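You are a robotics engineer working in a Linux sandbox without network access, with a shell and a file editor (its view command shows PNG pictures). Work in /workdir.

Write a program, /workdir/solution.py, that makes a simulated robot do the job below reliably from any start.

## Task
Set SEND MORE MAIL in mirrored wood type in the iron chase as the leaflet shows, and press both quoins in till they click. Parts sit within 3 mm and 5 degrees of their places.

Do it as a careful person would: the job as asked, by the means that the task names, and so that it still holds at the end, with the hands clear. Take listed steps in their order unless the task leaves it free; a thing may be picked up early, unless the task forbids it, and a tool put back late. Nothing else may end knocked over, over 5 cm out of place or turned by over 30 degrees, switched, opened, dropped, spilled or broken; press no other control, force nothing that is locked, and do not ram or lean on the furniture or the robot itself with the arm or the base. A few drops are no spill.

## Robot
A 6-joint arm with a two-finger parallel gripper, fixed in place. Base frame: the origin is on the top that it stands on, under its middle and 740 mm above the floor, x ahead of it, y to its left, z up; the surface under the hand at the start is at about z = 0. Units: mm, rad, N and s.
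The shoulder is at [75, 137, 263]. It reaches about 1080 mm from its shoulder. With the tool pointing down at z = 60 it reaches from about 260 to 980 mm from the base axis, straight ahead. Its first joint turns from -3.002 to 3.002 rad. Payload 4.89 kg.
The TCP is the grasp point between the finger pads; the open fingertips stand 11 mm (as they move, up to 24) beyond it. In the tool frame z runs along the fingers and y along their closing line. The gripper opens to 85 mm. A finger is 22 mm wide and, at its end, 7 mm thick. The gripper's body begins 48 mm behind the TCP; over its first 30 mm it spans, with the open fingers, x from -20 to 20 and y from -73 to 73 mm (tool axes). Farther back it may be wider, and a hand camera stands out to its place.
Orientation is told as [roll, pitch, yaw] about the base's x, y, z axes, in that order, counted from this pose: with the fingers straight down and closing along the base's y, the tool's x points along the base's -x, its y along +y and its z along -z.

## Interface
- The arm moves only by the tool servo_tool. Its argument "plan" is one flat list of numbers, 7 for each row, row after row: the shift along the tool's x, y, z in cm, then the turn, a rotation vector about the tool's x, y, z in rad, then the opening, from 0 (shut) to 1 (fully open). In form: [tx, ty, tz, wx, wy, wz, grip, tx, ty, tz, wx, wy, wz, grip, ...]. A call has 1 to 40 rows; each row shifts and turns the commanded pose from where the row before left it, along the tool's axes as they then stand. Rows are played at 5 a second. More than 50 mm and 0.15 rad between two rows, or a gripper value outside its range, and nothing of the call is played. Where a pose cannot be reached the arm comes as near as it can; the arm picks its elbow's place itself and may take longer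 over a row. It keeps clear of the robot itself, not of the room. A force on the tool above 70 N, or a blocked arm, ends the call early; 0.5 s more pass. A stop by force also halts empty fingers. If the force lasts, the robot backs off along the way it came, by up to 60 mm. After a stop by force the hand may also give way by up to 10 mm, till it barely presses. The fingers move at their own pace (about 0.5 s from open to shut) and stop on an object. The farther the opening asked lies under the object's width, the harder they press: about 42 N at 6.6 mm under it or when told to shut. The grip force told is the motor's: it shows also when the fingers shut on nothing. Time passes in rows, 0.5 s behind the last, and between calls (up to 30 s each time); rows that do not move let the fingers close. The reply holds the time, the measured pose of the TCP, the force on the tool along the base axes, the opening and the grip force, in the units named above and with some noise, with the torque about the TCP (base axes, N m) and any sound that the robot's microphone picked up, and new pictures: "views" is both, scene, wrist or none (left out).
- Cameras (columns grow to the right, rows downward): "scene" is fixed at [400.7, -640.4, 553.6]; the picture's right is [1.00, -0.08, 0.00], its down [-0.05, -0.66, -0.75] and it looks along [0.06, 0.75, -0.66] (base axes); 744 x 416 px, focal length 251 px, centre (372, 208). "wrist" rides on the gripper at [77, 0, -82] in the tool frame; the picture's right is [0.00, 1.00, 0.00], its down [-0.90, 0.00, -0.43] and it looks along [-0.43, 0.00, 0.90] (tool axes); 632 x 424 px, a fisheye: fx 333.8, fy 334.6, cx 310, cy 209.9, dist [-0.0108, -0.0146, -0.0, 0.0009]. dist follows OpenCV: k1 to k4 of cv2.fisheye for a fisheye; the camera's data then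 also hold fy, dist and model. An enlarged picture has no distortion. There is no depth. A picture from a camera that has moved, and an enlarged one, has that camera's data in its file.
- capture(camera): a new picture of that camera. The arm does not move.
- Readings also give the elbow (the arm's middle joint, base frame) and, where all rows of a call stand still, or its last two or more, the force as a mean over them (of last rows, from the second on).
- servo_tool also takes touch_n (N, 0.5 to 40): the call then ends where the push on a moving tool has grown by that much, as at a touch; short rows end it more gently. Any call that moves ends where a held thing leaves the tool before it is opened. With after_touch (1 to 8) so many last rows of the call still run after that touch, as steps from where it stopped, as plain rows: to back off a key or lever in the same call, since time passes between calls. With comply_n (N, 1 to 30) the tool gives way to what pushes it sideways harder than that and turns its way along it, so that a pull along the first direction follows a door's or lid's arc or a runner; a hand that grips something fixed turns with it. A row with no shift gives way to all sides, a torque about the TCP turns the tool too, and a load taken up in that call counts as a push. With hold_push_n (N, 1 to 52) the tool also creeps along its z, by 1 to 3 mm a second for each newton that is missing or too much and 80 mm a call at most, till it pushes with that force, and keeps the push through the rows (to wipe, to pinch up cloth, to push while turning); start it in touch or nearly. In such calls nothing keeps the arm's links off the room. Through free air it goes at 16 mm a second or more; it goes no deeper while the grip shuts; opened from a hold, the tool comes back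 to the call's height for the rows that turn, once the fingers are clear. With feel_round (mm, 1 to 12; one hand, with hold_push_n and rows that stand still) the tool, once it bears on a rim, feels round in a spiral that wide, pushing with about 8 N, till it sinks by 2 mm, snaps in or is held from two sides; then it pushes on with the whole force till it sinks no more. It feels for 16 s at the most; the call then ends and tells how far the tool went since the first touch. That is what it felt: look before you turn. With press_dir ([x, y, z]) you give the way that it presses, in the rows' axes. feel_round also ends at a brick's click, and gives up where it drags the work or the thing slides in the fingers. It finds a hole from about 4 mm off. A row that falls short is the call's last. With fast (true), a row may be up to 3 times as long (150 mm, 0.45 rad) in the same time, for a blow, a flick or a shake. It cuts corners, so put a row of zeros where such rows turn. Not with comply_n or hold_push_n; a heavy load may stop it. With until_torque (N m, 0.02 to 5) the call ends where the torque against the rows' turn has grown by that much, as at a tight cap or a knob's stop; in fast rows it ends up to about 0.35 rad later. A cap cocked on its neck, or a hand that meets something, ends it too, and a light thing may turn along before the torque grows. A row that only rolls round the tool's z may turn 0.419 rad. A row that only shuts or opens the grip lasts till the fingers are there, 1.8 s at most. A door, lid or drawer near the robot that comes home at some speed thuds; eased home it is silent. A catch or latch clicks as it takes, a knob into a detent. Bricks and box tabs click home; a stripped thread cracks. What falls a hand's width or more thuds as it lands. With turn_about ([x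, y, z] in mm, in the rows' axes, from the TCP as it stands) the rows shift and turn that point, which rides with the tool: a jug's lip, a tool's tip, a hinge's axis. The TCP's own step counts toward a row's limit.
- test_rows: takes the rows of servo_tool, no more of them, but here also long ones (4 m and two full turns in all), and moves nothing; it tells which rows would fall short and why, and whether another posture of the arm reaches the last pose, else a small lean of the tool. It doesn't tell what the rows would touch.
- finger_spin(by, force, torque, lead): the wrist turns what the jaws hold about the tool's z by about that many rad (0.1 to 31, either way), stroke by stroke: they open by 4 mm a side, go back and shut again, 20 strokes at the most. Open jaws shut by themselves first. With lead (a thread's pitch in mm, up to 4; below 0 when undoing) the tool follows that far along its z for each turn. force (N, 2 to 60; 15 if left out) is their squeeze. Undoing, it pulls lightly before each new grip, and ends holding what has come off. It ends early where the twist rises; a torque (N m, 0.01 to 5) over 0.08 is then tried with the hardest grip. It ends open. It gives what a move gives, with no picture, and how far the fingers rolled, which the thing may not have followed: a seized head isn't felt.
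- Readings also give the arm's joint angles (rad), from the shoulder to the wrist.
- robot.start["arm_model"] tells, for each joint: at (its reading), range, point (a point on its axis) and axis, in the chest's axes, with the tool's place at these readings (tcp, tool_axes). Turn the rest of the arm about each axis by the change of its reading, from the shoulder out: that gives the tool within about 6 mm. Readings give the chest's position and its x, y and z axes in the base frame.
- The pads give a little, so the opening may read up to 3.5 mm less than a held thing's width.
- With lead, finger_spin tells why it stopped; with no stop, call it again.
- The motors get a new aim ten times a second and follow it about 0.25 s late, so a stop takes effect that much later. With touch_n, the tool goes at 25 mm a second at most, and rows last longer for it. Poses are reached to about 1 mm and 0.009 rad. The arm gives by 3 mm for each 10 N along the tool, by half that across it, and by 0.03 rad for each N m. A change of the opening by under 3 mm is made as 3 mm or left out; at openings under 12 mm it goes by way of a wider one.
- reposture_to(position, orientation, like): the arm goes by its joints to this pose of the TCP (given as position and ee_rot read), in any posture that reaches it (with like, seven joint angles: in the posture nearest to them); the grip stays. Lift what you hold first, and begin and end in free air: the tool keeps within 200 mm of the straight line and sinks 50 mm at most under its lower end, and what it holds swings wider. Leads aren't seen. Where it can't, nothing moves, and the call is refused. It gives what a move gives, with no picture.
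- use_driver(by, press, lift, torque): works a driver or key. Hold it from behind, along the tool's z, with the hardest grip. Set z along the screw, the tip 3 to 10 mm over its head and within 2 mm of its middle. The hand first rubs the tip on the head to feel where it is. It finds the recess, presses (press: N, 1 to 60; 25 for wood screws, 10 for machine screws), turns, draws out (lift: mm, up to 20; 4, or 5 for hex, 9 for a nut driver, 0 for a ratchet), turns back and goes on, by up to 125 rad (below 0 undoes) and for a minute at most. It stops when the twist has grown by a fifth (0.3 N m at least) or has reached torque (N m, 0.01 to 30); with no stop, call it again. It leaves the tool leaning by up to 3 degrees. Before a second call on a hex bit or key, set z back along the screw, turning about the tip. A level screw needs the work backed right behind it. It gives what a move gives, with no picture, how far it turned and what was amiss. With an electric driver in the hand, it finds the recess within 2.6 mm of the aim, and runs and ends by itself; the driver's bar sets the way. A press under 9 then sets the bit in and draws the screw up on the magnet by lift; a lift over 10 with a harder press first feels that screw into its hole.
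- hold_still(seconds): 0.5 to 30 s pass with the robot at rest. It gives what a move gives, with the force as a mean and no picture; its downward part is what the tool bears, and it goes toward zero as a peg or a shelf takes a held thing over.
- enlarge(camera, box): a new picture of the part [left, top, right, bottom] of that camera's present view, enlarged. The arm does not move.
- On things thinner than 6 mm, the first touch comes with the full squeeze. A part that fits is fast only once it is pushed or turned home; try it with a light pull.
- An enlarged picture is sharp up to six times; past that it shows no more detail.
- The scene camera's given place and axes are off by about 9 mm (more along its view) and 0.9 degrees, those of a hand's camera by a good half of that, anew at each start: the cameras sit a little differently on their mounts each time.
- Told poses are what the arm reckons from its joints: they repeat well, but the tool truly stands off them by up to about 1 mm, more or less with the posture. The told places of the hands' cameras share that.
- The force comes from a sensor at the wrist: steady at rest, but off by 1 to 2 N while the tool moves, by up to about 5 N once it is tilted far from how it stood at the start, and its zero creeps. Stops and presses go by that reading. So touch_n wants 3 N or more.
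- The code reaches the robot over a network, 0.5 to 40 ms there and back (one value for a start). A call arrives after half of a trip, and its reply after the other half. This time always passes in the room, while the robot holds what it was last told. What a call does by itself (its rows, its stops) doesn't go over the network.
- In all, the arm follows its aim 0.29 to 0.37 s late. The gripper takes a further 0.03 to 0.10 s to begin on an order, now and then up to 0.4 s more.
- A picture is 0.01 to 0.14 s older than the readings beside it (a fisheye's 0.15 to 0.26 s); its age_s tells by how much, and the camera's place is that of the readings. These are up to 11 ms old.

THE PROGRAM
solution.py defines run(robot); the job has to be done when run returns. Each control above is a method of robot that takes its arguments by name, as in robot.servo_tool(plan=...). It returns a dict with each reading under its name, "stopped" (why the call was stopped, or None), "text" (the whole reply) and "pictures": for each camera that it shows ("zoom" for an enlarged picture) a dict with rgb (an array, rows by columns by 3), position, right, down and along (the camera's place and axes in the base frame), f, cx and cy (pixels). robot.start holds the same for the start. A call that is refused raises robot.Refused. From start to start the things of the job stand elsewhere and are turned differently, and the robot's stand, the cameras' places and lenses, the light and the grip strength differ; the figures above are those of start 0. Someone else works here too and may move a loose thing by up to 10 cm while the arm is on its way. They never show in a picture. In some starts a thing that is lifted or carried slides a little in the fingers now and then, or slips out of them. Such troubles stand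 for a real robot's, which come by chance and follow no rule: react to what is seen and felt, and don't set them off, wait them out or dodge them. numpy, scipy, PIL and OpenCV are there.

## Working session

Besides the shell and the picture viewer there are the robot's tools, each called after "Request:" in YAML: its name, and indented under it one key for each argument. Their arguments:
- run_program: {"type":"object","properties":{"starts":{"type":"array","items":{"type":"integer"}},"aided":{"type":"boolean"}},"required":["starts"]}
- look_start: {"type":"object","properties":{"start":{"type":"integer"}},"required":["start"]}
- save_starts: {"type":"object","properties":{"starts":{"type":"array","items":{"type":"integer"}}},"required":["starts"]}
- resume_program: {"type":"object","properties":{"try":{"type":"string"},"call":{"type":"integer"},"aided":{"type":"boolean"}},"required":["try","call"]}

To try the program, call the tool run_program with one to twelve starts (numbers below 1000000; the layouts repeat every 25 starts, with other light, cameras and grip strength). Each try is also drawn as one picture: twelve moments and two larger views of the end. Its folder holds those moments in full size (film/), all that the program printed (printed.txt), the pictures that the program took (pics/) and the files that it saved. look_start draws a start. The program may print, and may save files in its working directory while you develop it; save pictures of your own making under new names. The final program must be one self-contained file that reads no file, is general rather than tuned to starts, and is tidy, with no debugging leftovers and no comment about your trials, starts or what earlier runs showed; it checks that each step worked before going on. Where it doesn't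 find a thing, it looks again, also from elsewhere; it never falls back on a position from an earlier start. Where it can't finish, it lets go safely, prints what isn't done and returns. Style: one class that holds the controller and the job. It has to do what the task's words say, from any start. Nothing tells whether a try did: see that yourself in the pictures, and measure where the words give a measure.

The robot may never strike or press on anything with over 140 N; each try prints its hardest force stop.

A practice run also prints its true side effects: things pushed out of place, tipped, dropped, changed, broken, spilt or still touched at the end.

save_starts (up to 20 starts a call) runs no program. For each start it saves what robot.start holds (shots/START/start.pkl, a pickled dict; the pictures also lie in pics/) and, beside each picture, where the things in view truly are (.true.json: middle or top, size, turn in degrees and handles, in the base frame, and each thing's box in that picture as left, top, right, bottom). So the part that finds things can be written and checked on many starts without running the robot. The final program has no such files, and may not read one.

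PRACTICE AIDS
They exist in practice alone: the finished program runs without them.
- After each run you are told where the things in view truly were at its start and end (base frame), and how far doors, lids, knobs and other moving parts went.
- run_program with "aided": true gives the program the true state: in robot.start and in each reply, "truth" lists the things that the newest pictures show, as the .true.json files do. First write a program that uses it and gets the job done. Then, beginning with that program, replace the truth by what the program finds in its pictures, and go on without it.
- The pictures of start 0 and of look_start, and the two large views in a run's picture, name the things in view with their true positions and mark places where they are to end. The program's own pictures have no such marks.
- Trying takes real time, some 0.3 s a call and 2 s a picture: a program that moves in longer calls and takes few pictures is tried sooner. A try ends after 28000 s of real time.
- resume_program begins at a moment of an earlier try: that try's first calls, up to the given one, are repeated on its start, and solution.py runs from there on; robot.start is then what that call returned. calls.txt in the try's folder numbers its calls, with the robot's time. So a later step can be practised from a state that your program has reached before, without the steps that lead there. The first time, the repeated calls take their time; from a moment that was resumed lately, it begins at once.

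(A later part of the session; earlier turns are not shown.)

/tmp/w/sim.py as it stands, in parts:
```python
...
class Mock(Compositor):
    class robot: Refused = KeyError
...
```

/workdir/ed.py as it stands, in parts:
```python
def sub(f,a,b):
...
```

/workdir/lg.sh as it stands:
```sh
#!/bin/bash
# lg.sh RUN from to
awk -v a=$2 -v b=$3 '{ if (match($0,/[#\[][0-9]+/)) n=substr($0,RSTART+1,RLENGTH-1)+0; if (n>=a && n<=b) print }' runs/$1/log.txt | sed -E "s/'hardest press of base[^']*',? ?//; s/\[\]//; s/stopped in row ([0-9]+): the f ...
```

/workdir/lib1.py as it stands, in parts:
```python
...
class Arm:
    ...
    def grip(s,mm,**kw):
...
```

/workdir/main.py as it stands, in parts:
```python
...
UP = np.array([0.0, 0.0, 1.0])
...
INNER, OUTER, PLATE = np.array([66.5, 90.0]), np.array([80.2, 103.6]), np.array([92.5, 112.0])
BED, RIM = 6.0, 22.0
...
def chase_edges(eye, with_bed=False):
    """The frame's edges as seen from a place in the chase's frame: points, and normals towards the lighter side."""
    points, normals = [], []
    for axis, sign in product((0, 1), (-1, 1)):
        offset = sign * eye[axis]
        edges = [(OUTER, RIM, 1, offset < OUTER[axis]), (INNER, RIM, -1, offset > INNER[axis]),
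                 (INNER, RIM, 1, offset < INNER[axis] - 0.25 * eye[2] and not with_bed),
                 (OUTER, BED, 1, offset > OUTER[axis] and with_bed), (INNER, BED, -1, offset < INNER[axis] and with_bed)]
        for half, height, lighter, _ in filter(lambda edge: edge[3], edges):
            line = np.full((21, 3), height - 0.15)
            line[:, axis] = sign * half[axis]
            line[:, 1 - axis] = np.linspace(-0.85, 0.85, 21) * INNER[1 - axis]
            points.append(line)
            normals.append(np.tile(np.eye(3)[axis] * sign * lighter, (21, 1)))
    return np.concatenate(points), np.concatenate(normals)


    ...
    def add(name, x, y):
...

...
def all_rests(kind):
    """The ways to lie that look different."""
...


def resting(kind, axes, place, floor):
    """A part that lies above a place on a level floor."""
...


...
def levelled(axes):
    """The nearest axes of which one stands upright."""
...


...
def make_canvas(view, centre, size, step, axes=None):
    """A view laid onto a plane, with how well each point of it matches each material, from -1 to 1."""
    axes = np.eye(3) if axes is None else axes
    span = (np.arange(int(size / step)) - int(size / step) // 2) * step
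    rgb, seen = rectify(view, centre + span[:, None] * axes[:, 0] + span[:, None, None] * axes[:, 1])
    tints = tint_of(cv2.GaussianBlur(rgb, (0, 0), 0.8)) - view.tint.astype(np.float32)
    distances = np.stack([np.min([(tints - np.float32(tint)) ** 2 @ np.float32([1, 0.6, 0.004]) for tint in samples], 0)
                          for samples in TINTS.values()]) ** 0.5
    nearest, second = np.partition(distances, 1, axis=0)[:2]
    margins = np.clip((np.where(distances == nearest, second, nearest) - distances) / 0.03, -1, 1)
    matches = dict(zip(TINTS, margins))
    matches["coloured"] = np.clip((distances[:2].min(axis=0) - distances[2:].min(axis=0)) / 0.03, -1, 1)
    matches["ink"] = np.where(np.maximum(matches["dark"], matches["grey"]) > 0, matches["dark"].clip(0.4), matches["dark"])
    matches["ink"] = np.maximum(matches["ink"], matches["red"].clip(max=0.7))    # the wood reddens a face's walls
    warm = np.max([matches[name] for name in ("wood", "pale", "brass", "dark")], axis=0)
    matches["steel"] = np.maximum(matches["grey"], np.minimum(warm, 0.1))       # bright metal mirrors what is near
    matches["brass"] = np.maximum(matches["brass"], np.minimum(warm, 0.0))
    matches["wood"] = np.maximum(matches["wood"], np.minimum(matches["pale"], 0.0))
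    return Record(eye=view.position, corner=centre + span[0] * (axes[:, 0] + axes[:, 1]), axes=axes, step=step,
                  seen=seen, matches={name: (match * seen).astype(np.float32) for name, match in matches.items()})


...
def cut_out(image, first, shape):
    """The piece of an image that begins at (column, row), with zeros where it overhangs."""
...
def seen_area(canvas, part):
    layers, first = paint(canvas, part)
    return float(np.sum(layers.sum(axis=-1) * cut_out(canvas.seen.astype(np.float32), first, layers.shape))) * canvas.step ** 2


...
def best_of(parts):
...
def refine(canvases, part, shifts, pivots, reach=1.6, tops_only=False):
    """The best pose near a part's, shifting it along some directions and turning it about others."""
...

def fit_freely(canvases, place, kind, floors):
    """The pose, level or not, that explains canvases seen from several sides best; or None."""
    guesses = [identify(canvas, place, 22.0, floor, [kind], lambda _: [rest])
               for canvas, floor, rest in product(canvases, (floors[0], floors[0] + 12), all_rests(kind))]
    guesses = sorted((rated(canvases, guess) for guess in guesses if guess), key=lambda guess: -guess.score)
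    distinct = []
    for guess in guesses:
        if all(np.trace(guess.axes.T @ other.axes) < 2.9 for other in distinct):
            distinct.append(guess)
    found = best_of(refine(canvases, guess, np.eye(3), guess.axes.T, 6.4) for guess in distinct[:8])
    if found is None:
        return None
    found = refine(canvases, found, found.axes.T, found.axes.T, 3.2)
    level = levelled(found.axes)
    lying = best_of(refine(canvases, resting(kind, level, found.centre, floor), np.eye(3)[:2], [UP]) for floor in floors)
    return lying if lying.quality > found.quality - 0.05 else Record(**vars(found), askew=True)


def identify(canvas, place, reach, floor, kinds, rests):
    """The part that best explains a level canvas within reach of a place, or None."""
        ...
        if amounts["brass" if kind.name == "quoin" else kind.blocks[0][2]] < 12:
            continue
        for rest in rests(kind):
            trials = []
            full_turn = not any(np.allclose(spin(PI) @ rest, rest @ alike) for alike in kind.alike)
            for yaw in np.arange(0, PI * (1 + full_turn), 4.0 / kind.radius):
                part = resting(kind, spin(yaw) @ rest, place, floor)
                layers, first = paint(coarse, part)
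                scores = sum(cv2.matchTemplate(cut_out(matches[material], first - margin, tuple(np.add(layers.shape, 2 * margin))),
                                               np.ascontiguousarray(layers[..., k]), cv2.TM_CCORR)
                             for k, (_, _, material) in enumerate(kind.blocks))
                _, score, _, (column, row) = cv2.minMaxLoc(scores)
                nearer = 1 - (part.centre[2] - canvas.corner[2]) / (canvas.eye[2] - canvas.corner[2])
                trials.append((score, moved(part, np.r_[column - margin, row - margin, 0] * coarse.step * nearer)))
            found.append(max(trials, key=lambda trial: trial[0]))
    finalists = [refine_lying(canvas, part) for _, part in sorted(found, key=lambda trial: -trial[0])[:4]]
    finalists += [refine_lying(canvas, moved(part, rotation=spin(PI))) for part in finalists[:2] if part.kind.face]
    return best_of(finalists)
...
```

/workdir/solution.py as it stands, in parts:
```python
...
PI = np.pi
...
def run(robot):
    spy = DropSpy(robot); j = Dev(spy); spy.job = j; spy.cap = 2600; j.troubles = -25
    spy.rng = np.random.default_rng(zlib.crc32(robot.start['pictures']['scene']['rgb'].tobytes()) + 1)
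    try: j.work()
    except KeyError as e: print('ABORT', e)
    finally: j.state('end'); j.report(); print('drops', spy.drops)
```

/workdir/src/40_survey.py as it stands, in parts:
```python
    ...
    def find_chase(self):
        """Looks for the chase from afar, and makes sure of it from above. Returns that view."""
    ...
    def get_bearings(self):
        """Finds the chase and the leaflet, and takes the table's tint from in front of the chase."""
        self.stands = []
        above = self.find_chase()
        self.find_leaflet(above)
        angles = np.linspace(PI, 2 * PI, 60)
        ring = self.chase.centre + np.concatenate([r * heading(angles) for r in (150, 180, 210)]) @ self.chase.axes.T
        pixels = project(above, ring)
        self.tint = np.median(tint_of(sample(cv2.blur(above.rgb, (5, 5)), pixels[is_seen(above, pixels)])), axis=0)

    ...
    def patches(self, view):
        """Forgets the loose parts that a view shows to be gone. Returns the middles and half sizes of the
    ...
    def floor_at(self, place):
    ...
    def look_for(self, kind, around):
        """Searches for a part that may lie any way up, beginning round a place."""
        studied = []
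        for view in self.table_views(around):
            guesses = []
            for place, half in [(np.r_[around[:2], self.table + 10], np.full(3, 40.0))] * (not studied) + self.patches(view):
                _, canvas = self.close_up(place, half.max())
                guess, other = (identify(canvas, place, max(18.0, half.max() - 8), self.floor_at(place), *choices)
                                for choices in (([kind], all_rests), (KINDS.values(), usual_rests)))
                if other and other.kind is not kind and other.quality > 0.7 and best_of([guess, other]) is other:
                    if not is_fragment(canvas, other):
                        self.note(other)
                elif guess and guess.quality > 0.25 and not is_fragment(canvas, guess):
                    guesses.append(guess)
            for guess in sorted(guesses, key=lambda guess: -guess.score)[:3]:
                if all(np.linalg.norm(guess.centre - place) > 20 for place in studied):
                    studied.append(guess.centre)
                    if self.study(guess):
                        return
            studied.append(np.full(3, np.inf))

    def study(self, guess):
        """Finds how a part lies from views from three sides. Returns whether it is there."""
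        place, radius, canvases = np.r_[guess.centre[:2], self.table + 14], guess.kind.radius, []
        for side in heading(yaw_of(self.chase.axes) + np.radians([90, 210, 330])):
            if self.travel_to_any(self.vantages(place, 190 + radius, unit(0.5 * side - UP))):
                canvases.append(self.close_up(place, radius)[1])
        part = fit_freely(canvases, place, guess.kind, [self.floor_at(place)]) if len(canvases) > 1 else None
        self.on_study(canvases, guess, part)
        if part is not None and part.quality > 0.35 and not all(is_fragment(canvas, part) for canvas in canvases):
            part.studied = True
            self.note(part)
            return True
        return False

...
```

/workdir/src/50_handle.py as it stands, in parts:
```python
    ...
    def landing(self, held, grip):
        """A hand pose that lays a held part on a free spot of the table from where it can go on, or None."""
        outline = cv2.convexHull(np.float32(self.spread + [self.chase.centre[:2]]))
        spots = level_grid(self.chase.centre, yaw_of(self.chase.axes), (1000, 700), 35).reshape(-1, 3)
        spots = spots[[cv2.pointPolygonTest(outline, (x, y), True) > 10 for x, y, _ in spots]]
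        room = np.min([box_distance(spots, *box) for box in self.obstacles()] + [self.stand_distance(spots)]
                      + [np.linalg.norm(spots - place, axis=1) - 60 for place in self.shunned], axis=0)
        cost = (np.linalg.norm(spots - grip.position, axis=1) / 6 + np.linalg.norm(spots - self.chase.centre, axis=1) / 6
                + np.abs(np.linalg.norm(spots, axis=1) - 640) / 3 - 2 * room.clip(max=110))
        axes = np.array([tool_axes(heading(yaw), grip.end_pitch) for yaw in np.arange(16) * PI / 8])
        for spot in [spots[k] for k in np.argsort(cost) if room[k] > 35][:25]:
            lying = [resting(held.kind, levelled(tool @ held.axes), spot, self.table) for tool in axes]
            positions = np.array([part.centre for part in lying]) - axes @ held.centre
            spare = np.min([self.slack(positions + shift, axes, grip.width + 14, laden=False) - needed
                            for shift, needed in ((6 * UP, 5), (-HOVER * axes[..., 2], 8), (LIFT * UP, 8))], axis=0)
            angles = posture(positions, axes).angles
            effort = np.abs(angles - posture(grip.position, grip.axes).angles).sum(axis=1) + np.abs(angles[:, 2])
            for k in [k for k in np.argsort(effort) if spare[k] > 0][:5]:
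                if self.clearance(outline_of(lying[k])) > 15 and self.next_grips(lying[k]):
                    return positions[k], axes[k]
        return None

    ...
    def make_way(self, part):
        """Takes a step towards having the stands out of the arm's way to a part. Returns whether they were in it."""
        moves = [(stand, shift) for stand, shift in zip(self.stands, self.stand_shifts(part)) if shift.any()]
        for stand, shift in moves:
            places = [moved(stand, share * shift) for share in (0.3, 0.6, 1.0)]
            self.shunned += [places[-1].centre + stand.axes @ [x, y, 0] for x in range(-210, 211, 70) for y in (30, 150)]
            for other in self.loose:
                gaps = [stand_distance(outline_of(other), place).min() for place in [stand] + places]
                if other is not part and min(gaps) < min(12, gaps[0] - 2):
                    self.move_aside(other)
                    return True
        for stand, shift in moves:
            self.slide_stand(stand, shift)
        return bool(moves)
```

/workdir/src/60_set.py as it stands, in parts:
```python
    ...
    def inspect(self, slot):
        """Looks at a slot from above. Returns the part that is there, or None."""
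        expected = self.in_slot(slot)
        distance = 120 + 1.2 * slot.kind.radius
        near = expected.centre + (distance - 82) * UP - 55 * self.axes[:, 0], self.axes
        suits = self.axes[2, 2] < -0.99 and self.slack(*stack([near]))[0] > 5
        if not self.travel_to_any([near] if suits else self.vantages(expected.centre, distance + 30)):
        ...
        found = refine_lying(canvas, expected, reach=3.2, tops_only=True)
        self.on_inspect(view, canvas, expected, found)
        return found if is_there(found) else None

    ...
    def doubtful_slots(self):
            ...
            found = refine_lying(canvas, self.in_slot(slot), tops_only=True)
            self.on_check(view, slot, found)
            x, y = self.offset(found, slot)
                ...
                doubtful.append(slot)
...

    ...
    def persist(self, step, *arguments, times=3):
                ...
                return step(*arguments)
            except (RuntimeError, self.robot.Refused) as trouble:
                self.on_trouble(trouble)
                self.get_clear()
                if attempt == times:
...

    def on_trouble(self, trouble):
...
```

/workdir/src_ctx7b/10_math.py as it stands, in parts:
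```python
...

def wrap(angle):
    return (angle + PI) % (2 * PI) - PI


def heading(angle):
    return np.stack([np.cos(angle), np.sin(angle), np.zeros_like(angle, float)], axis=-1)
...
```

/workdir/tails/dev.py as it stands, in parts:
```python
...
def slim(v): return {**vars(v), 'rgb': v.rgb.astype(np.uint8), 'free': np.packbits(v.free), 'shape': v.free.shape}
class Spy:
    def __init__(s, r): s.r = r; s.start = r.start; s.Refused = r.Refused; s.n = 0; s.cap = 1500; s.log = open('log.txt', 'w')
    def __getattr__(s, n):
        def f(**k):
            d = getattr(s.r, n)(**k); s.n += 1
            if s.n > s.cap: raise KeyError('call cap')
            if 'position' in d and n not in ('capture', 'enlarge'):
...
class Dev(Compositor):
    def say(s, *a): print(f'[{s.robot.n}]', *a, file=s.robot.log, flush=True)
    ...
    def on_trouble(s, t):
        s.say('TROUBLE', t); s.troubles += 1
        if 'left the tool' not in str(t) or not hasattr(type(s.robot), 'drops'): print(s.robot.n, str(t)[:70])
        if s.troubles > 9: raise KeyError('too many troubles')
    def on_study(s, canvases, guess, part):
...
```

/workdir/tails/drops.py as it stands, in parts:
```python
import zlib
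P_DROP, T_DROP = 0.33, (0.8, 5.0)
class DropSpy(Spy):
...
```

```bash
cd /workdir; ls runs | tail -30; grep -l "no longer where" runs/*/log.txt | wc -l; grep -h -i "moved\|someone" runs/03[5-9]*/printed.txt runs/04*/printed.txt | head
```

```text
027_start3
028_start3
029_start3
030_start3
030_start4
031_start0
031_start1
031_start2
031_start4
032_start5
032_start6
032_start7
032_start8
034_start9
035_start9
036_start3
036_start9
037_start3
038_start6
038_start9
039_start6
039_start8
040_start0
040_start1
040_start10
040_start11
040_start4
041_start27
041_start30
041_start36
8
```

```bash
cd /workdir && cat > /tmp/e2.py <<'EOF'
import sys; sys.path.insert(0,'/workdir')
from ed import *
sub('40_survey.py','''        self.stands = []
        above = self.find_chase()''','''        above = self.find_chase()''')
sub('60_set.py','''            except (RuntimeError, self.robot.Refused) as trouble:
                self.on_trouble(trouble)
''','''            except Exception as trouble:
                self.on_trouble(trouble)
''')
sub('60_set.py','''            except (RuntimeError, self.robot.Refused) as trouble:
                print(f"Not done''','''            except Exception as trouble:
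                print(f"Not done''')
# long lines
sub('20_vision_math.py','''                 (OUTER, BED, 1, offset > OUTER[axis] and with_bed), (INNER, BED, -1, offset < INNER[axis] and with_bed)]
''','''                 (OUTER, BED, 1, offset > OUTER[axis] and with_bed),
                 (INNER, BED, -1, offset < INNER[axis] and with_bed)]
''')
sub('25_parts.py','''    matches["ink"] = np.where(np.maximum(matches["dark"], matches["grey"]) > 0, matches["dark"].clip(0.4), matches["dark"])
''','''    dark = matches["dark"]
    matches["ink"] = np.where(np.maximum(dark, matches["grey"]) > 0, dark.clip(0.4), dark)
''')
sub('25_parts.py','''    return float(np.sum(layers.sum(axis=-1) * cut_out(canvas.seen.astype(np.float32), first, layers.shape))) * canvas.step ** 2
''','''    seen = cut_out(canvas.seen.astype(np.float32), first, layers.shape)
    return float(np.sum(layers.sum(axis=-1) * seen)) * canvas.step ** 2
''')
sub('25_parts.py','''def fit_freely(canvases, place, kind, floors):''','''def fit_freely(canvases, place, kind, floor):''')
sub('25_parts.py','''    guesses = [identify(canvas, place, 22.0, floor, [kind], lambda _: [rest])
               for canvas, floor, rest in product(canvases, (floors[0], floors[0] + 12), all_rests(kind))]
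''','''    guesses = [identify(canvas, place, 22.0, height, [kind], lambda _: [rest])
               for canvas, height, rest in product(canvases, (floor, floor + 12), all_rests(kind))]
''')
sub('25_parts.py','''    level = levelled(found.axes)
    lying = best_of(refine(canvases, resting(kind, level, found.centre, floor), np.eye(3)[:2], [UP]) for floor in floors)
''','''    lying = refine(canvases, resting(kind, levelled(found.axes), found.centre, floor), np.eye(3)[:2], [UP])
''')
sub('40_survey.py','''guess.kind, [self.floor_at(place)]) if''','''guess.kind, self.floor_at(place)) if''')
sub('25_parts.py','''                scores = sum(cv2.matchTemplate(cut_out(matches[material], first - margin, tuple(np.add(layers.shape, 2 * margin))),
''','''                shape = tuple(np.add(layers.shape, 2 * margin))
                scores = sum(cv2.matchTemplate(cut_out(matches[material], first - margin, shape),
''')
sub('40_survey.py','''            guesses = []
            for place, half in [(np.r_[around[:2], self.table + 10], np.full(3, 40.0))] * (not studied) + self.patches(view):
''','''            guesses, likeliest = [], [] if studied else [(np.r_[around[:2], self.table + 10], np.full(3, 40.0))]
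            for place, half in likeliest + self.patches(view):
''')
sub('50_handle.py','''        cost = (np.linalg.norm(spots - grip.position, axis=1) / 6 + np.linalg.norm(spots - self.chase.centre, axis=1) / 6
                + np.abs(np.linalg.norm(spots, axis=1) - 640) / 3 - 2 * room.clip(max=110))
''','''        way = np.linalg.norm(spots - grip.position, axis=1) + np.linalg.norm(spots - self.chase.centre, axis=1)
        cost = way / 6 + np.abs(np.linalg.norm(spots, axis=1) - 640) / 3 - 2 * room.clip(max=110)
''')
sub('50_handle.py','''            self.shunned += [places[-1].centre + stand.axes @ [x, y, 0] for x in range(-210, 211, 70) for y in (30, 150)]
''','''            self.shunned += [places[-1].centre + stand.axes @ [x, y, 0]
                             for x in range(-210, 211, 70) for y in (30, 150)]
''')
sub('/workdir/tails/dev.py',"raise KeyError('call cap')","raise Abort('call cap')")
sub('/workdir/tails/dev.py',"raise KeyError('too many troubles')","raise Abort('too many troubles')")
sub('/workdir/tails/dev.py',"class Spy:","class Abort(BaseException): pass\nclass Spy:")
sub('/workdir/tails/dev.py',"        s.say('TROUBLE', t); s.troubles += 1\n","        s.say('TROUBLE', t); s.troubles += 1\n        if not isinstance(t, RuntimeError): print(traceback.format_exc()[-900:])\n")
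EOF
python3 /tmp/e2.py; sed -i 's/except KeyError as e/except Abort as e/' tails/*.py rs.sh
cat > strip.py <<'EOF'
import re,sys
s=open('/workdir/main.py').read()
s=re.sub(r'    def on_\w+\(self, [^)]*\):\n        pass\n\n','',s)
s=s.replace('''            except Exception as trouble:
                self.on_trouble(trouble)
''','''            except Exception:
''')
s=re.sub(r' +self\.on_\w+\(.*\)\n','',s)
assert 'on_study' not in s and 'on_check' not in s and 'on_inspect' not in s and 'on_trouble' not in s
open('/workdir/solution.py','w').write(s)
EOF
cat > build.sh <<'EOF'
#!/bin/bash
cat src/[0-9]*.py > main.py
if [ -z "$1" ]; then python3 strip.py; else cat main.py tails/dev.py $1 > solution.py; fi
EOF
./build.sh; awk 'length>120{print FILENAME": "FNR": "length}' src/*.py; python3 -m pyflakes solution.py 2>&1 | head; python3 -c "import solution"; wc solution.py; cat rs.sh
```

```text
python3.13: No module named pyflakes
  2010  13077 111180 solution.py
#!/bin/bash
# rs.sh RUN tag : build a resuming solution; prints the call to resume at
sed "s#STATE#$1/state_$2.pkl#" tails/r.py > /tmp/r.py; ./build.sh /tmp/r.py
python3 -c "
import pickle,main; print('call', pickle.load(open('runs/$1/state_$2.pkl','rb'))['call'])"
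```

```bash
cd /workdir && python3 - <<'EOF'
import ast,re
s=open('solution.py').read(); t=ast.parse(s)
names=set()
for n in ast.walk(t):
    if isinstance(n,ast.FunctionDef): names.add(n.name)
for n in t.body:
    if isinstance(n,ast.Assign):
        for x in ast.walk(n.targets[0]):
            if isinstance(x,ast.Name): names.add(x.id)
    if isinstance(n,(ast.Import,ast.ImportFrom)):
        for a in n.names: names.add(a.asname or a.name)
print([n for n in names if len(re.findall(r'\b'+re.escape(n)+r'\b',s))<2])
# unused locals / args
for f in ast.walk(t):
    if isinstance(f,ast.FunctionDef):
        st={x.id for x in ast.walk(f) if isinstance(x,ast.Name) and isinstance(x.ctx,ast.Store)}|{a.arg for a in f.args.args}
        ld={x.id for x in ast.walk(f) if isinstance(x,ast.Name) and isinstance(x.ctx,ast.Load)}
        u=st-ld-{'_','self'}
        if u: print(f.name,u)
EOF
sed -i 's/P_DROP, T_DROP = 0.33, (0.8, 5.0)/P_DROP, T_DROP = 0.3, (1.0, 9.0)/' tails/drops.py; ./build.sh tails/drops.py
```

```text
['__init__', 'wrap']
```

```bash
cd /workdir && python3 - <<'EOF'
import sys; sys.path.insert(0,'/workdir')
from ed import *
sub('10_math.py','''def wrap(angle):
    return (angle + PI) % (2 * PI) - PI


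''','')
EOF
./build.sh tails/drops.py; grep -n "wrap" solution.py
```

```text
(no output)
```

Request:
run_program:
  starts: [36,28,32,34]
  aided: true

```text
start 36: the program ran to its end; ended at 1284 s after 787 calls; force stops 0; side effects: none; picture: runs/042_start36/film.png
truly, at the start (base frame, mm): side furniture strip middle [346.0, -587.0, 8.0], turned 103.0 degrees; letter s block middle [334.0, -654.0, 12.0], turned -171.0 degrees; letter e block middle [630.0, -732.0, 12.0], turned -52.0 degrees; letter n block middle [274.0, -883.0, 12.0], turned -97.0 degrees; letter d block middle [172.0, -928.0, 12.0], turned 49.0 degrees; thin reglet strip middle [310.0, -280.0, 4.0], turned 158.0 degrees; letter m block middle [510.0, -608.0, 12.0], turned -155.0 degrees; letter o block middle [248.0, -717.0, 12.0], turned -60.0 degrees; letter r block middle [171.0, -726.0, 12.0], turned 124.0 degrees; letter e block middle [388.0, -660.0, 12.0], turned 168.0 degrees; thin reglet strip middle [517.0, -221.0, 4.0], turned 98.0 degrees; letter m block middle [342.0, -820.0, 12.0], turned -44.0 degrees; letter a block middle [539.0, -682.0, 12.0], turned 115.0 degrees; letter i block middle [379.0, -750.0, 12.0], turned 89.0 degrees; letter l block middle [438.0, -841.0, 12.0], turned -7.0 degrees; blank spacer middle [476.0, -273.0, 8.0], turned -9.0 degrees
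truly, at the end (base frame, mm): side furniture strip middle [327.0, -527.0, 14.0], turned 90.0 degrees; letter s block middle [277.0, -417.0, 18.0], turned 90.0 degrees; letter e block middle [327.0, -506.0, 18.0], turned 90.0 degrees; letter n block middle [277.0, -471.0, 18.0], turned -90.0 degrees; letter d block middle [277.0, -502.0, 18.0], turned 90.0 degrees; thin reglet strip middle [352.0, -461.0, 14.0], turned 90.0 degrees; letter m block middle [327.0, -421.0, 18.0], turned 90.0 degrees; letter o block middle [327.0, -453.0, 18.0], turned -90.0 degrees; letter r block middle [327.0, -481.0, 18.0], turned 90.0 degrees; letter e block middle [277.0, -443.0, 18.0], turned 90.0 degrees; thin reglet strip middle [302.0, -461.0, 14.0], turned -90.0 degrees; letter m block middle [378.0, -421.0, 18.0], turned 90.0 degrees; letter a block middle [378.0, -454.0, 18.0], turned 90.0 degrees; letter i block middle [378.0, -475.0, 18.0], turned 90.0 degrees; letter l block middle [378.0, -493.0, 18.0], turned 90.0 degrees; blank spacer middle [378.0, -511.0, 14.0], turned -90.0 degrees
298 the O is no longer where it was
346 the R slipped out of the fingers
The forme is set, and both quoins have clicked home.
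16 checked; off: 
leans 0 drags 4
drops 4

start 28: the program ran to its end; ended at 2645 s after 1519 calls; force stops 0; side effects: none; picture: runs/042_start28/film.png
truly, at the start (base frame, mm): side furniture strip middle [879.0, 20.0, 8.0], turned -43.0 degrees; letter s block middle [300.0, -261.0, 12.0], turned -9.0 degrees; letter e block middle [457.0, -469.0, 12.0], turned 103.0 degrees; letter n block middle [482.0, -152.0, 12.0], turned 73.0 degrees; letter d block middle [681.0, -491.0, 12.0], turned -111.0 degrees; thin reglet strip middle [965.0, -43.0, 4.0], turned -29.0 degrees; letter m block middle [637.0, -418.0, 12.0], turned 156.0 degrees; letter o block middle [466.0, -316.0, 12.0], turned 3.0 degrees; letter r block middle [789.0, -319.0, 12.0], turned -151.0 degrees; letter e block middle [567.0, -205.0, 12.0], turned 171.0 degrees; thin reglet strip middle [1078.0, 66.0, 4.0], turned -15.0 degrees; letter m block middle [412.0, -268.0, 12.0], turned -138.0 degrees; letter a block middle [578.0, -320.0, 12.0], turned -132.0 degrees; letter i block middle [638.0, -230.0, 12.0], turned -168.0 degrees; letter l block middle [559.0, -133.0, 12.0], turned 151.0 degrees; blank spacer middle [800.0, 291.0, 8.0], turned 53.0 degrees
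truly, at the end (base frame, mm): side furniture strip middle [661.0, -135.0, 15.0], turned 45.0 degrees; letter s block middle [678.0, 4.0, 18.0], turned 45.0 degrees; letter e block middle [660.0, -14.0, 18.0], turned 45.0 degrees; letter n block middle [640.0, -33.0, 18.0], turned 45.0 degrees; letter d block middle [618.0, -56.0, 18.0], turned 45.0 degrees; thin reglet strip middle [701.0, -80.0, 14.0], turned -135.0 degrees; letter m block middle [747.0, -70.0, 18.0], turned 45.0 degrees; letter o block middle [688.0, -57.0, 18.0], turned 45.0 degrees; letter r block middle [669.0, -76.0, 18.0], turned 45.0 degrees; letter e block middle [651.0, -94.0, 18.0], turned 45.0 degrees; thin reglet strip middle [665.0, -44.0, 14.0], turned 45.0 degrees; letter m block middle [711.0, -34.0, 18.0], turned 45.0 degrees; letter a block middle [724.0, -93.0, 18.0], turned 45.0 degrees; letter i block middle [709.0, -109.0, 18.0], turned -135.0 degrees; letter l block middle [697.0, -121.0, 18.0], turned 45.0 degrees; blank spacer middle [684.0, -134.0, 14.0], turned 45.0 degrees
217 the reglet slipped out of the fingers
264 the M was not gripped properly
638 the side strip slipped out of the fingers
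663 the side strip was not gripped properly
684 the side strip has to be looked at anew
712 the side strip is no longer where it was
732 the side strip is no longer where it was
752 the side strip is no longer where it was
772 the side strip is no longer where it was
802 the side strip is no longer where it was
803 the side strip is no longer where it was
863 the side strip could not be set
913 the side strip is no longer where it was
935 the side strip is no longer where it was
955 the side strip is no longer where it was
975 the side strip is no longer where it was
1035 the side strip could not be set
1092 the side strip could not be set
1149 the side strip could not be set
1150 the side strip could not be set
1207 the side strip could not be set
1229 the side strip is no longer where it was
1251 the side strip is no longer where it was
1274 the side strip is no longer where it was
1335 the side strip could not be set
1392 the side strip could not be set
1449 the side strip could not be set
1506 the side strip could not be set
1507 the side strip could not be set
Not done: the side strip could not be set.
Not set: side strip, foot strip, quoin, quoin. Quoins pressed home: 0 of 2.
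16 checked; off: side>M 156.6,-30.5,-88
leans 0 drags 93
drops 5

start 32: the program ran to its end; ended at 1788 s after 1055 calls; force stops 0; side effects: none; picture: runs/042_start32/film.png
truly, at the start (base frame, mm): side furniture strip middle [511.0, 324.0, 8.0], turned -37.0 degrees; letter s block middle [797.0, -327.0, 12.0], turned 38.0 degrees; letter n block middle [906.0, 40.0, 12.0], turned 128.0 degrees; letter d block middle [741.0, -183.0, 12.0], turned 7.0 degrees; thin reglet strip middle [295.0, 155.0, 4.0], turned 36.0 degrees; letter m block middle [823.0, 119.0, 12.0], turned 47.0 degrees; letter o block middle [937.0, -38.0, 12.0], turned -81.0 degrees; letter r block middle [875.0, -163.0, 12.0], turned 44.0 degrees; letter e block middle [956.0, -208.0, 12.0], turned 38.0 degrees; thin reglet strip middle [775.0, 232.0, 4.0], turned -117.0 degrees; letter m block middle [1040.0, -176.0, 12.0], turned -31.0 degrees; letter a block middle [834.0, -279.0, 12.0], turned -141.0 degrees; letter i block middle [1006.0, -286.0, 12.0], turned -98.0 degrees; letter l block middle [776.0, -109.0, 12.0], turned 95.0 degrees; blank spacer middle [553.0, 88.0, 8.0], turned -53.0 degrees; foot furniture strip middle [574.0, 264.0, 8.0], turned 14.0 degrees
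truly, at the end (base frame, mm): side furniture strip middle [674.0, -71.0, 14.0], turned -45.0 degrees; letter s block middle [561.0, -29.0, 18.0], turned 135.0 degrees; letter e block middle [660.0, -56.0, 18.0], turned 135.0 degrees; letter n block middle [599.0, -67.0, 18.0], turned 135.0 degrees; letter d block middle [621.0, -89.0, 18.0], turned 135.0 degrees; thin reglet strip middle [646.0, -6.0, 14.0], turned -45.0 degrees; letter m block middle [600.0, 4.0, 18.0], turned 135.0 degrees; letter o block middle [623.0, -19.0, 18.0], turned -45.0 degrees; letter r block middle [642.0, -38.0, 18.0], turned 135.0 degrees; letter e block middle [579.0, -47.0, 18.0], turned 135.0 degrees; thin reglet strip middle [610.0, -42.0, 14.0], turned -45.0 degrees; letter m block middle [636.0, 39.0, 18.0], turned 135.0 degrees; letter a block middle [659.0, 17.0, 18.0], turned 135.0 degrees; letter i block middle [674.0, 1.0, 18.0], turned -45.0 degrees; letter l block middle [686.0, -11.0, 18.0], turned 135.0 degrees; blank spacer middle [699.0, -24.0, 14.0], turned -45.0 degrees
99 something was in the way of the S
106 the S has slid in the fingers
163 the E slipped out of the fingers
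187 the E slipped out of the fingers
258 the D slipped out of the fingers
The forme is set, and both quoins have clicked home.
16 checked; off: 
leans 0 drags 11
drops 11

start 34: the program ran to its end; ended at 1706 s after 1074 calls; force stops 0; side effects: none; picture: runs/042_start34/film.png
truly, at the start (base frame, mm): side furniture strip middle [536.0, -560.0, 8.0], turned -4.0 degrees; letter s block middle [242.0, -642.0, 12.0], turned -72.0 degrees; letter e block middle [390.0, -702.0, 12.0], turned 98.0 degrees; letter n block middle [248.0, -787.0, 12.0], turned -98.0 degrees; letter d block middle [305.0, -565.0, 12.0], turned -169.0 degrees; thin reglet strip middle [708.0, -370.0, 4.0], turned 74.0 degrees; letter m block middle [421.0, -770.0, 12.0], turned 109.0 degrees; letter o block middle [212.0, -538.0, 12.0], turned 107.0 degrees; letter r block middle [315.0, -680.0, 12.0], turned 101.0 degrees; letter e block middle [15.0, -420.0, 12.0], turned -141.0 degrees; thin reglet strip middle [777.0, -543.0, 4.0], turned 93.0 degrees; letter m block middle [125.0, -314.0, 12.0], turned -113.0 degrees; letter a block middle [88.0, -596.0, 12.0], turned 169.0 degrees; letter i block middle [100.0, -402.0, 12.0], turned -133.0 degrees; letter l block middle [170.0, -620.0, 12.0], turned 105.0 degrees; blank spacer middle [764.0, -663.0, 8.0], turned -9.0 degrees
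truly, at the end (base frame, mm): side furniture strip middle [373.0, -527.0, 14.0], turned -180.0 degrees; letter s block middle [483.0, -476.0, 18.0], turned 0.0 degrees; letter e block middle [394.0, -527.0, 18.0], turned 0.0 degrees; letter n block middle [429.0, -476.0, 18.0], turned 0.0 degrees; letter d block middle [397.0, -476.0, 18.0], turned 0.0 degrees; thin reglet strip middle [438.0, -502.0, 14.0], turned -180.0 degrees; letter m block middle [479.0, -577.0, 18.0], turned 0.0 degrees; letter o block middle [447.0, -527.0, 18.0], turned -180.0 degrees; letter r block middle [419.0, -527.0, 18.0], turned 0.0 degrees; letter e block middle [457.0, -476.0, 18.0], turned 0.0 degrees; thin reglet strip middle [439.0, -552.0, 14.0], turned -180.0 degrees; letter m block middle [479.0, -527.0, 18.0], turned 0.0 degrees; letter a block middle [446.0, -577.0, 18.0], turned 0.0 degrees; letter i block middle [424.0, -577.0, 18.0], turned -180.0 degrees; letter l block middle [407.0, -577.0, 18.0], turned 0.0 degrees; blank spacer middle [389.0, -577.0, 14.0], turned 0.0 degrees
620 the reglet slipped out of the fingers
927 something was in the way of the quoin
937 the quoin is no longer where it was
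The forme is set, and both quoins have clicked home.
16 checked; off: 
leans 0 drags 11
drops 7
```

```bash
cd /workdir; ./lg.sh 042_start28 615 740 190 | grep -v "enlarge$\|capture$" | head -120
```

```text
 #615 t1054 rows1 [-47.3 -61.3 40.6] F [-0.2, 0.6, -0.4] op 0.0 34.4 
 #616 t1055 rows1 [-47.3 -61.5 61.1] F [0.0, 0.2, -0.4] op 0.0 34.6 
[616] short -0.8
 #617 t1057 rows6 [-95.5 -31.3 79.8] F [0.0, 0.4, -0.5] op 0.0 34.7 
[618] INSPECT spacer off [-0.4 3.3 0. ] yaw 0.0 q 0.96
[618] DRAG [-48.1 -30.4 47.1] [3.5 -0. 0. ] [-24.7 -14.3 -0.2 110.3]
 #619 t1060 rows7 [-48.1 -30.3 83. ] F [-0.3, 0.0, -0.4] op 0.0 35.2 
 #620 t1062 rows6 T [-48.1 -30. 53.8] F [-0.4, 0.3, 0.0] op 0.0 35.1 
 #621 t1064 rows6 T [-48.2 -29.9 46.8] F [-0.3, 0.1, 1.0] op 0.0 34.7 ['STOP6
 #622 t1064 rows1 [-48.2 -29.9 46.7] F [-1.0, 0.7, 3.1] op 0.0 35.2 
 #623 t1065 rows1 T [-44.8 -30.9 46.8] F [-1.6, -1.2, 2.4] op 0.0 34.4 
 #624 t1066 rows2 [-44.6 -30.4 96.4] F [-1.0, 0.0, -0.7] op 0.0 34.7 
 #625 t1069 rows12 [-59.2 -25.4 191. ] F [-0.3, 1.6, -0.6] op 0.0 34.6 
[626] check 0 S [-0.6 -0. ] 0.79
[626] check 1 E [-0.4 0.3] 0.81
[626] check 2 N [-0.8 0.1] 0.83
[626] check 3 D [-0.8 0.7] 0.84
[626] check 4 reglet [-0.2 1.3] 0.68
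[626] check 5 M [-0.8 -0.8] 0.77
[626] check 6 O [-0.8 0.2] 0.87
[626] check 7 R [-0.8 -0. ] 0.77
[626] check 8 E [-0.9 0. ] 0.77
[626] check 9 reglet [0. -1.6] 0.59
[626] check 10 M [-0.8 -1.2] 0.74
[626] check 11 A [-0.6 -0.2] 0.85
[626] check 12 I [-0.4 -0.4] 0.73
[626] check 13 L [-0.6 -0.6] 0.79
[626] check 14 spacer [-1. 4.7] 0.96
[626] FILL 15 side strip
[626] grip side strip at [207.1 -62.7 8. ] up [0. 0. 1.] yaw 92.6 q 0.78 (array([-9.6, 0. , 0. , 122.8]), 0.0, np.float64(31.0), None) 0.0s
 #627 t1073 rows13 [180.2 -65.1 90. ] F [0.2, 0.5, -0.1] op 30.8 0.1 
[628] note side strip at [205.5 -62.8 8. ] up [0. 0. 1.] yaw 92.6 q 0.97
 #629 t1074 rows1 [178.6 -64.5 62.1] F [-0.4, 0.7, 0.2] op 30.8 0.0 
 #630 t1076 rows6 T [178.7 -64.6 35. ] F [0.0, 0.5, -0.3] op 30.8 0.1 
 #631 t1077 rows1 [178.7 -64.6 35.1] F [-0.5, 0.5, 0.0] op 16.8 34.9 
 #632 t1078 rows2 [178.7 -64.5 35.1] F [-0.7, 0.5, 0.1] op 16.8 34.0 
 #633 t1080 rows3 [178.5 -64.3 71.3] F [0.1, 0.6, -0.8] op 16.8 34.1 
 #634 t1084 rows17 [-56.9 -17.3 75.5] F [0.1, 0.9, -0.1] op 16.8 34.3 
 #635 t1084 rows1 [-56.8 -18. 71.6] F [-0.3, 0.1, -0.8] op 16.8 34.1 
 #636 t1086 rows2 [-57.1 -18.5 65.3] F [0.1, 0.6, 0.2] op 26.0 0.0 
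 #637 t1087 rows3 [-57.1 -18.5 65.2] F [0.2, 0.6, 0.0] op 8.0 0.0 
[637] INJECT side strip [-57.1 -18.5 65.2]
 #638 t1089 rows9 T [-57. -18.7 57. ] F [0.0, 0.2, 0.6] op 8.0 1.3 ['STOP8
[638] TROUBLE the side strip slipped out of the fingers
 #639 t1090 rows3 [-56.9 -17.7 57.2] F [-0.5, 0.0, 0.9] op 8.0 0.1 
 #640 t1092 rows3 [-56.9 -18. 77.2] F [0.3, 0.7, -0.9] op 8.0 0.0 
[640] FILL 15 side strip
 #641 t1093 rows6 [-57.4 -36.4 138.5] F [-0.1, 0.2, 0.0] op 8.0 0.1 
[642] INSPECT side strip off [-0. -9.6 0. ] yaw 0.6 q 1.0
 #643 t1097 rows13 [-25.4 -96.2 346. ] F [-1.0, -0.1, -0.6] op 85.2 0.0 
[650] note quoin at [266.5 153.8 9. ] up [0. 1. 0.] yaw 151.0 q 0.78
 #651 t1106 rows27 [-36.2 -16.1 183.7] F [-0.5, 0.5, -0.5] op 85.2 0.1 
 #653 t1110 rows15 [21.3 91.2 146.2] F [1.1, -1.1, 0.9] op 85.2 0.1 
 #655 t1116 rows22 [-61.9 55.4 182.5] F [0.6, 1.0, -0.4] op 85.2 0.0 
[656] STUDY side strip at [-59.3 12.3 14. ] up [0. 0. 1.] yaw -0.8 q 1.00 -> side strip at [-56.8 8.6 26.5] up [-0.4 0. 0.9] yaw 0.3 q 0.95 True TRUE side furn [-57.4 8.3 26. ] yaw -0 tilt 5
[656] note side strip at [-56.8 8.6 26.5] up [-0.4 0. 0.9] yaw 0.3 q 0.95
[656] grip side strip at [-56.8 8.6 26.5] up [-0.4 0. 0.9] yaw 0.3 q 0.95 (array([-26.5, -11.4, 3.7, 17.8]), np.float64(0.19656768555982182), np.float64(31.0), array([-218.7, -73.4, 34. ])) 
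 #657 t1125 rows23 [-56.5 -25.8 106. ] F [-0.5, 0.7, -0.1] op 31.6 0.0 
[658] note side strip at [-56.8 9.2 26.5] up [-0.4 0. 0.9] yaw 0.3 q 0.99
 #659 t1126 rows1 [-56.2 -19. 79.2] F [-0.8, 0.4, -0.1] op 31.6 0.1 
 #660 t1128 rows6 T [-56.9 -13.8 52.5] F [-0.3, 0.6, 0.3] op 31.6 0.1 
 #661 t1129 rows1 [-56.8 -15.1 56.9] F [-0.9, 0.3, 10.2] op 8.4 2.7 
 #662 t1130 rows2 [-56.8 -15.1 56.9] F [-1.0, 0.5, 9.8] op 8.4 3.1 
 #663 t1132 rows1 [-56.9 -15.1 56.4] F [-0.3, 0.3, -1.0] op 31.6 0.0 
[663] TROUBLE the side strip was not gripped properly
 #664 t1133 rows3 [-57. -15.1 56.4] F [-0.6, 0.5, -1.0] op 31.6 0.0 
 #665 t1134 rows2 [-57.1 -15.4 72.1] F [-0.9, 0.6, -0.4] op 31.6 0.1 
[665] FILL 15 side strip
 #666 t1136 rows9 [-40.5 -34.4 152.6] F [-0.6, 0.3, -0.1] op 31.6 0.1 
[667] INSPECT side strip off [-2.8 -11.3 0. ] yaw 1.0 q 1.0
 #668 t1139 rows10 [-25.5 -96.8 346.8] F [-0.9, 0.6, -0.2] op 85.2 0.1 
 #673 t1148 rows27 [-37.8 -21.4 182.9] F [-0.5, 0.5, 0.2] op 85.2 0.1 
 #675 t1152 rows15 [20.5 86.7 145.8] F [0.8, -1.3, 0.6] op 85.2 0.1 
 #677 t1158 rows22 [-61.9 50.9 181.9] F [0.7, 0.8, -0.3] op 85.2 0.1 
[678] STUDY side strip at [-59.7 8.2 14. ] up [0. 0. 1.] yaw 2.4 q 1.00 -> side strip at [-58.1 7.9 26.8] up [-0.6 0. 0.8] yaw 2.9 q 0.96 True TRUE side furn [-58.1 7.6 27. ] yaw -0 tilt 50 
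[678] note side strip at [-58.1 7.9 26.8] up [-0.6 0. 0.8] yaw 2.9 q 0.96
[678] grip side strip at [-58.1 7.9 26.8] up [-0.6 0. 0.8] yaw 2.9 q 0.96 None 0.0s
[678] DRAG [-53.6 7.8 57.8] [-4.6 -11.1 0. ] [-23.9 0. 0. -69. ]
 #679 t1164 rows10 [-53.7 8. 94. ] F [-0.3, 0.4, 0.2] op 0.0 33.9 
 #680 t1166 rows6 T [-54. 8.1 64.6] F [-0.4, 0.4, -0.3] op 0.0 34.0 
 #681 t1168 rows6 T [-53.7 7.9 62. ] F [-0.3, 0.2, 0.3] op 0.0 33.5 ['STOP4
 #682 t1168 rows1 [-53.7 7.8 61.9] F [-0.3, 0.1, 2.6] op 0.0 33.4 
 #683 t1170 rows4 T [-57.5 -4. 60.6] F [-0.5, 0.8, 0.3] op 0.0 33.5 
 #684 t1171 rows2 [-57.9 -3.5 112.5] F [-0.1, 0.6, -0.3] op 0.0 34.5 
[684] note side strip at [-62.7 -3.2 26.8] up [-0.6 0. 0.8] yaw 2.9 q 0.96
[684] TROUBLE the side strip has to be looked at anew
 #685 t1172 rows3 [-57.9 -3.6 112.2] F [-0.4, 0.7, -0.8] op 0.0 33.9 
[685] FILL 15 side strip
 #686 t1176 rows14 [17.4 -15.6 343.1] F [0.1, -0.4, -0.1] op 85.2 0.1 
 #698 t1184 rows18 [-32.7 -25.8 183.2] F [-0.7, 0.3, 0.0] op 85.2 0.0 
 #700 t1188 rows15 [25. 82.9 145.8] F [1.3, -1.5, 0.8] op 85.2 0.0 
 #702 t1194 rows22 [-58.2 45.7 181.6] F [0.3, 1.0, -0.5] op 85.2 0.0 
[703] STUDY side strip at [-55.9 3.3 14. ] up [0. 0. 1.] yaw -0.4 q 0.91 -> side strip at [-55.8 4. 14. ] up [-0. -0. 1.] yaw -0.8 q 0.63 False TRUE side furn [-56. 2.7 15. ] yaw -0 tilt 90 
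[703] note side strip at [-55.8 4. 14. ] up [-0. -0. 1.] yaw -0.8 q 0.63
[703] grip side strip at [-55.8 4. 14. ] up [-0. -0. 1.] yaw -0.8 q 0.63 None 0.5s
[703] DRAG [-58.1 4. 46.4] [-160. 0. 0.] [-24.5 0. 0. 20.5]
 #704 t1204 rows22 [-57.8 4.6 82.7] F [0.4, 0.8, 0.2] op 0.0 33.3 
 #705 t1206 rows6 T [-57.9 4.3 53.5] F [0.1, 0.4, 0.4] op 0.0 33.0 
 #706 t1207 rows6 T [-57.8 4.3 46.9] F [0.0, 0.1, 0.4] op 0.0 32.9 ['STOP6
 #707 t1208 rows1 [-57.8 4.3 46.9] F [-0.4, 0.3, 2.5] op 0.0 32.8 
 #708 t1210 rows40 T [-64.1 3.7 46.7] F [-0.6, 0.3, 0.3] op 0.0 33.0 ['STOP4
 #709 t1210 rows2 [-63.9 3.8 96.7] F [0.3, 0.8, -0.6] op 0.0 33.0 
[709] note side strip at [-215.8 4. 14. ] up [-0. -0. 1.] yaw -0.8 q 0.63
[710] note side strip at [-215.8 4. 14. ] up [-0. -0. 1.] yaw -0.8 q 0.63
[710] grip side strip at [-215.8 4. 14. ] up [-0. -0. 1.] yaw -0.8 q 0.63 (array([-41. , -0. , -0. , 4.9]), 0.0, np.float64(31.0), None) 0.0s
 #711 t1213 rows8 [-215.8 -23.3 95.3] F [0.0, 0.2, -0.2] op 30.8 0.0 
[712] TROUBLE the side strip is no longer where it was
 #713 t1215 rows3 [-215.7 -23.3 95.3] F [-0.1, 0.3, -0.2] op 30.8 0.0 
[713] FILL 15 side strip
 #714 t1218 rows14 [-244.5 -101.8 345.7] F [-1.0, 1.0, -0.2] op 85.2 0.0 
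 #718 t1226 rows27 [-96. -44.5 174.2] F [-1.0, 1.0, -0.4] op 85.2 0.1 
 #720 t1230 rows17 [-32.8 63.1 174.8] F [0.9, -0.3, 0.2] op 85.2 0.2 
 #722 t1238 rows33 [-55.6 39.9 182.9] F [0.2, 0.7, -0.1] op 85.2 0.1 
[723] STUDY side strip at [-53.4 2.8 14. ] up [0. 0. 1.] yaw -2.0 q 0.59 -> side strip at [-56.4 4. 14. ] up [-0. 0. 1.] yaw -0.1 q 0.62 False TRUE side furn [-56. 2.7 15. ] yaw -0 tilt 90 s
[723] note side strip at [-56.4 4. 14. ] up [-0. 0. 1.] yaw -0.1 q 0.62
[723] grip side strip at [-56.4 4. 14. ] up [-0. 0. 1.] yaw -0.1 q 0.62 None 0.5s
[723] DRAG [-58.7 4. 46.4] [-147.8 -61.2 0. ] [-24.5 0. 0. 20.4]
 #724 t1247 rows19 [-58.9 4. 82.4] F [-0.1, 0.6, 0.0] op 0.0 34.4 
 #725 t1249 rows6 T [-59. 4. 53.9] F [-0.3, 0.5, -0.3] op 0.0 34.5 
 #726 t1250 rows6 T [-58.8 4.2 46.9] F [0.3, 0.7, 0.5] op 0.0 34.4 ['STOP6
```

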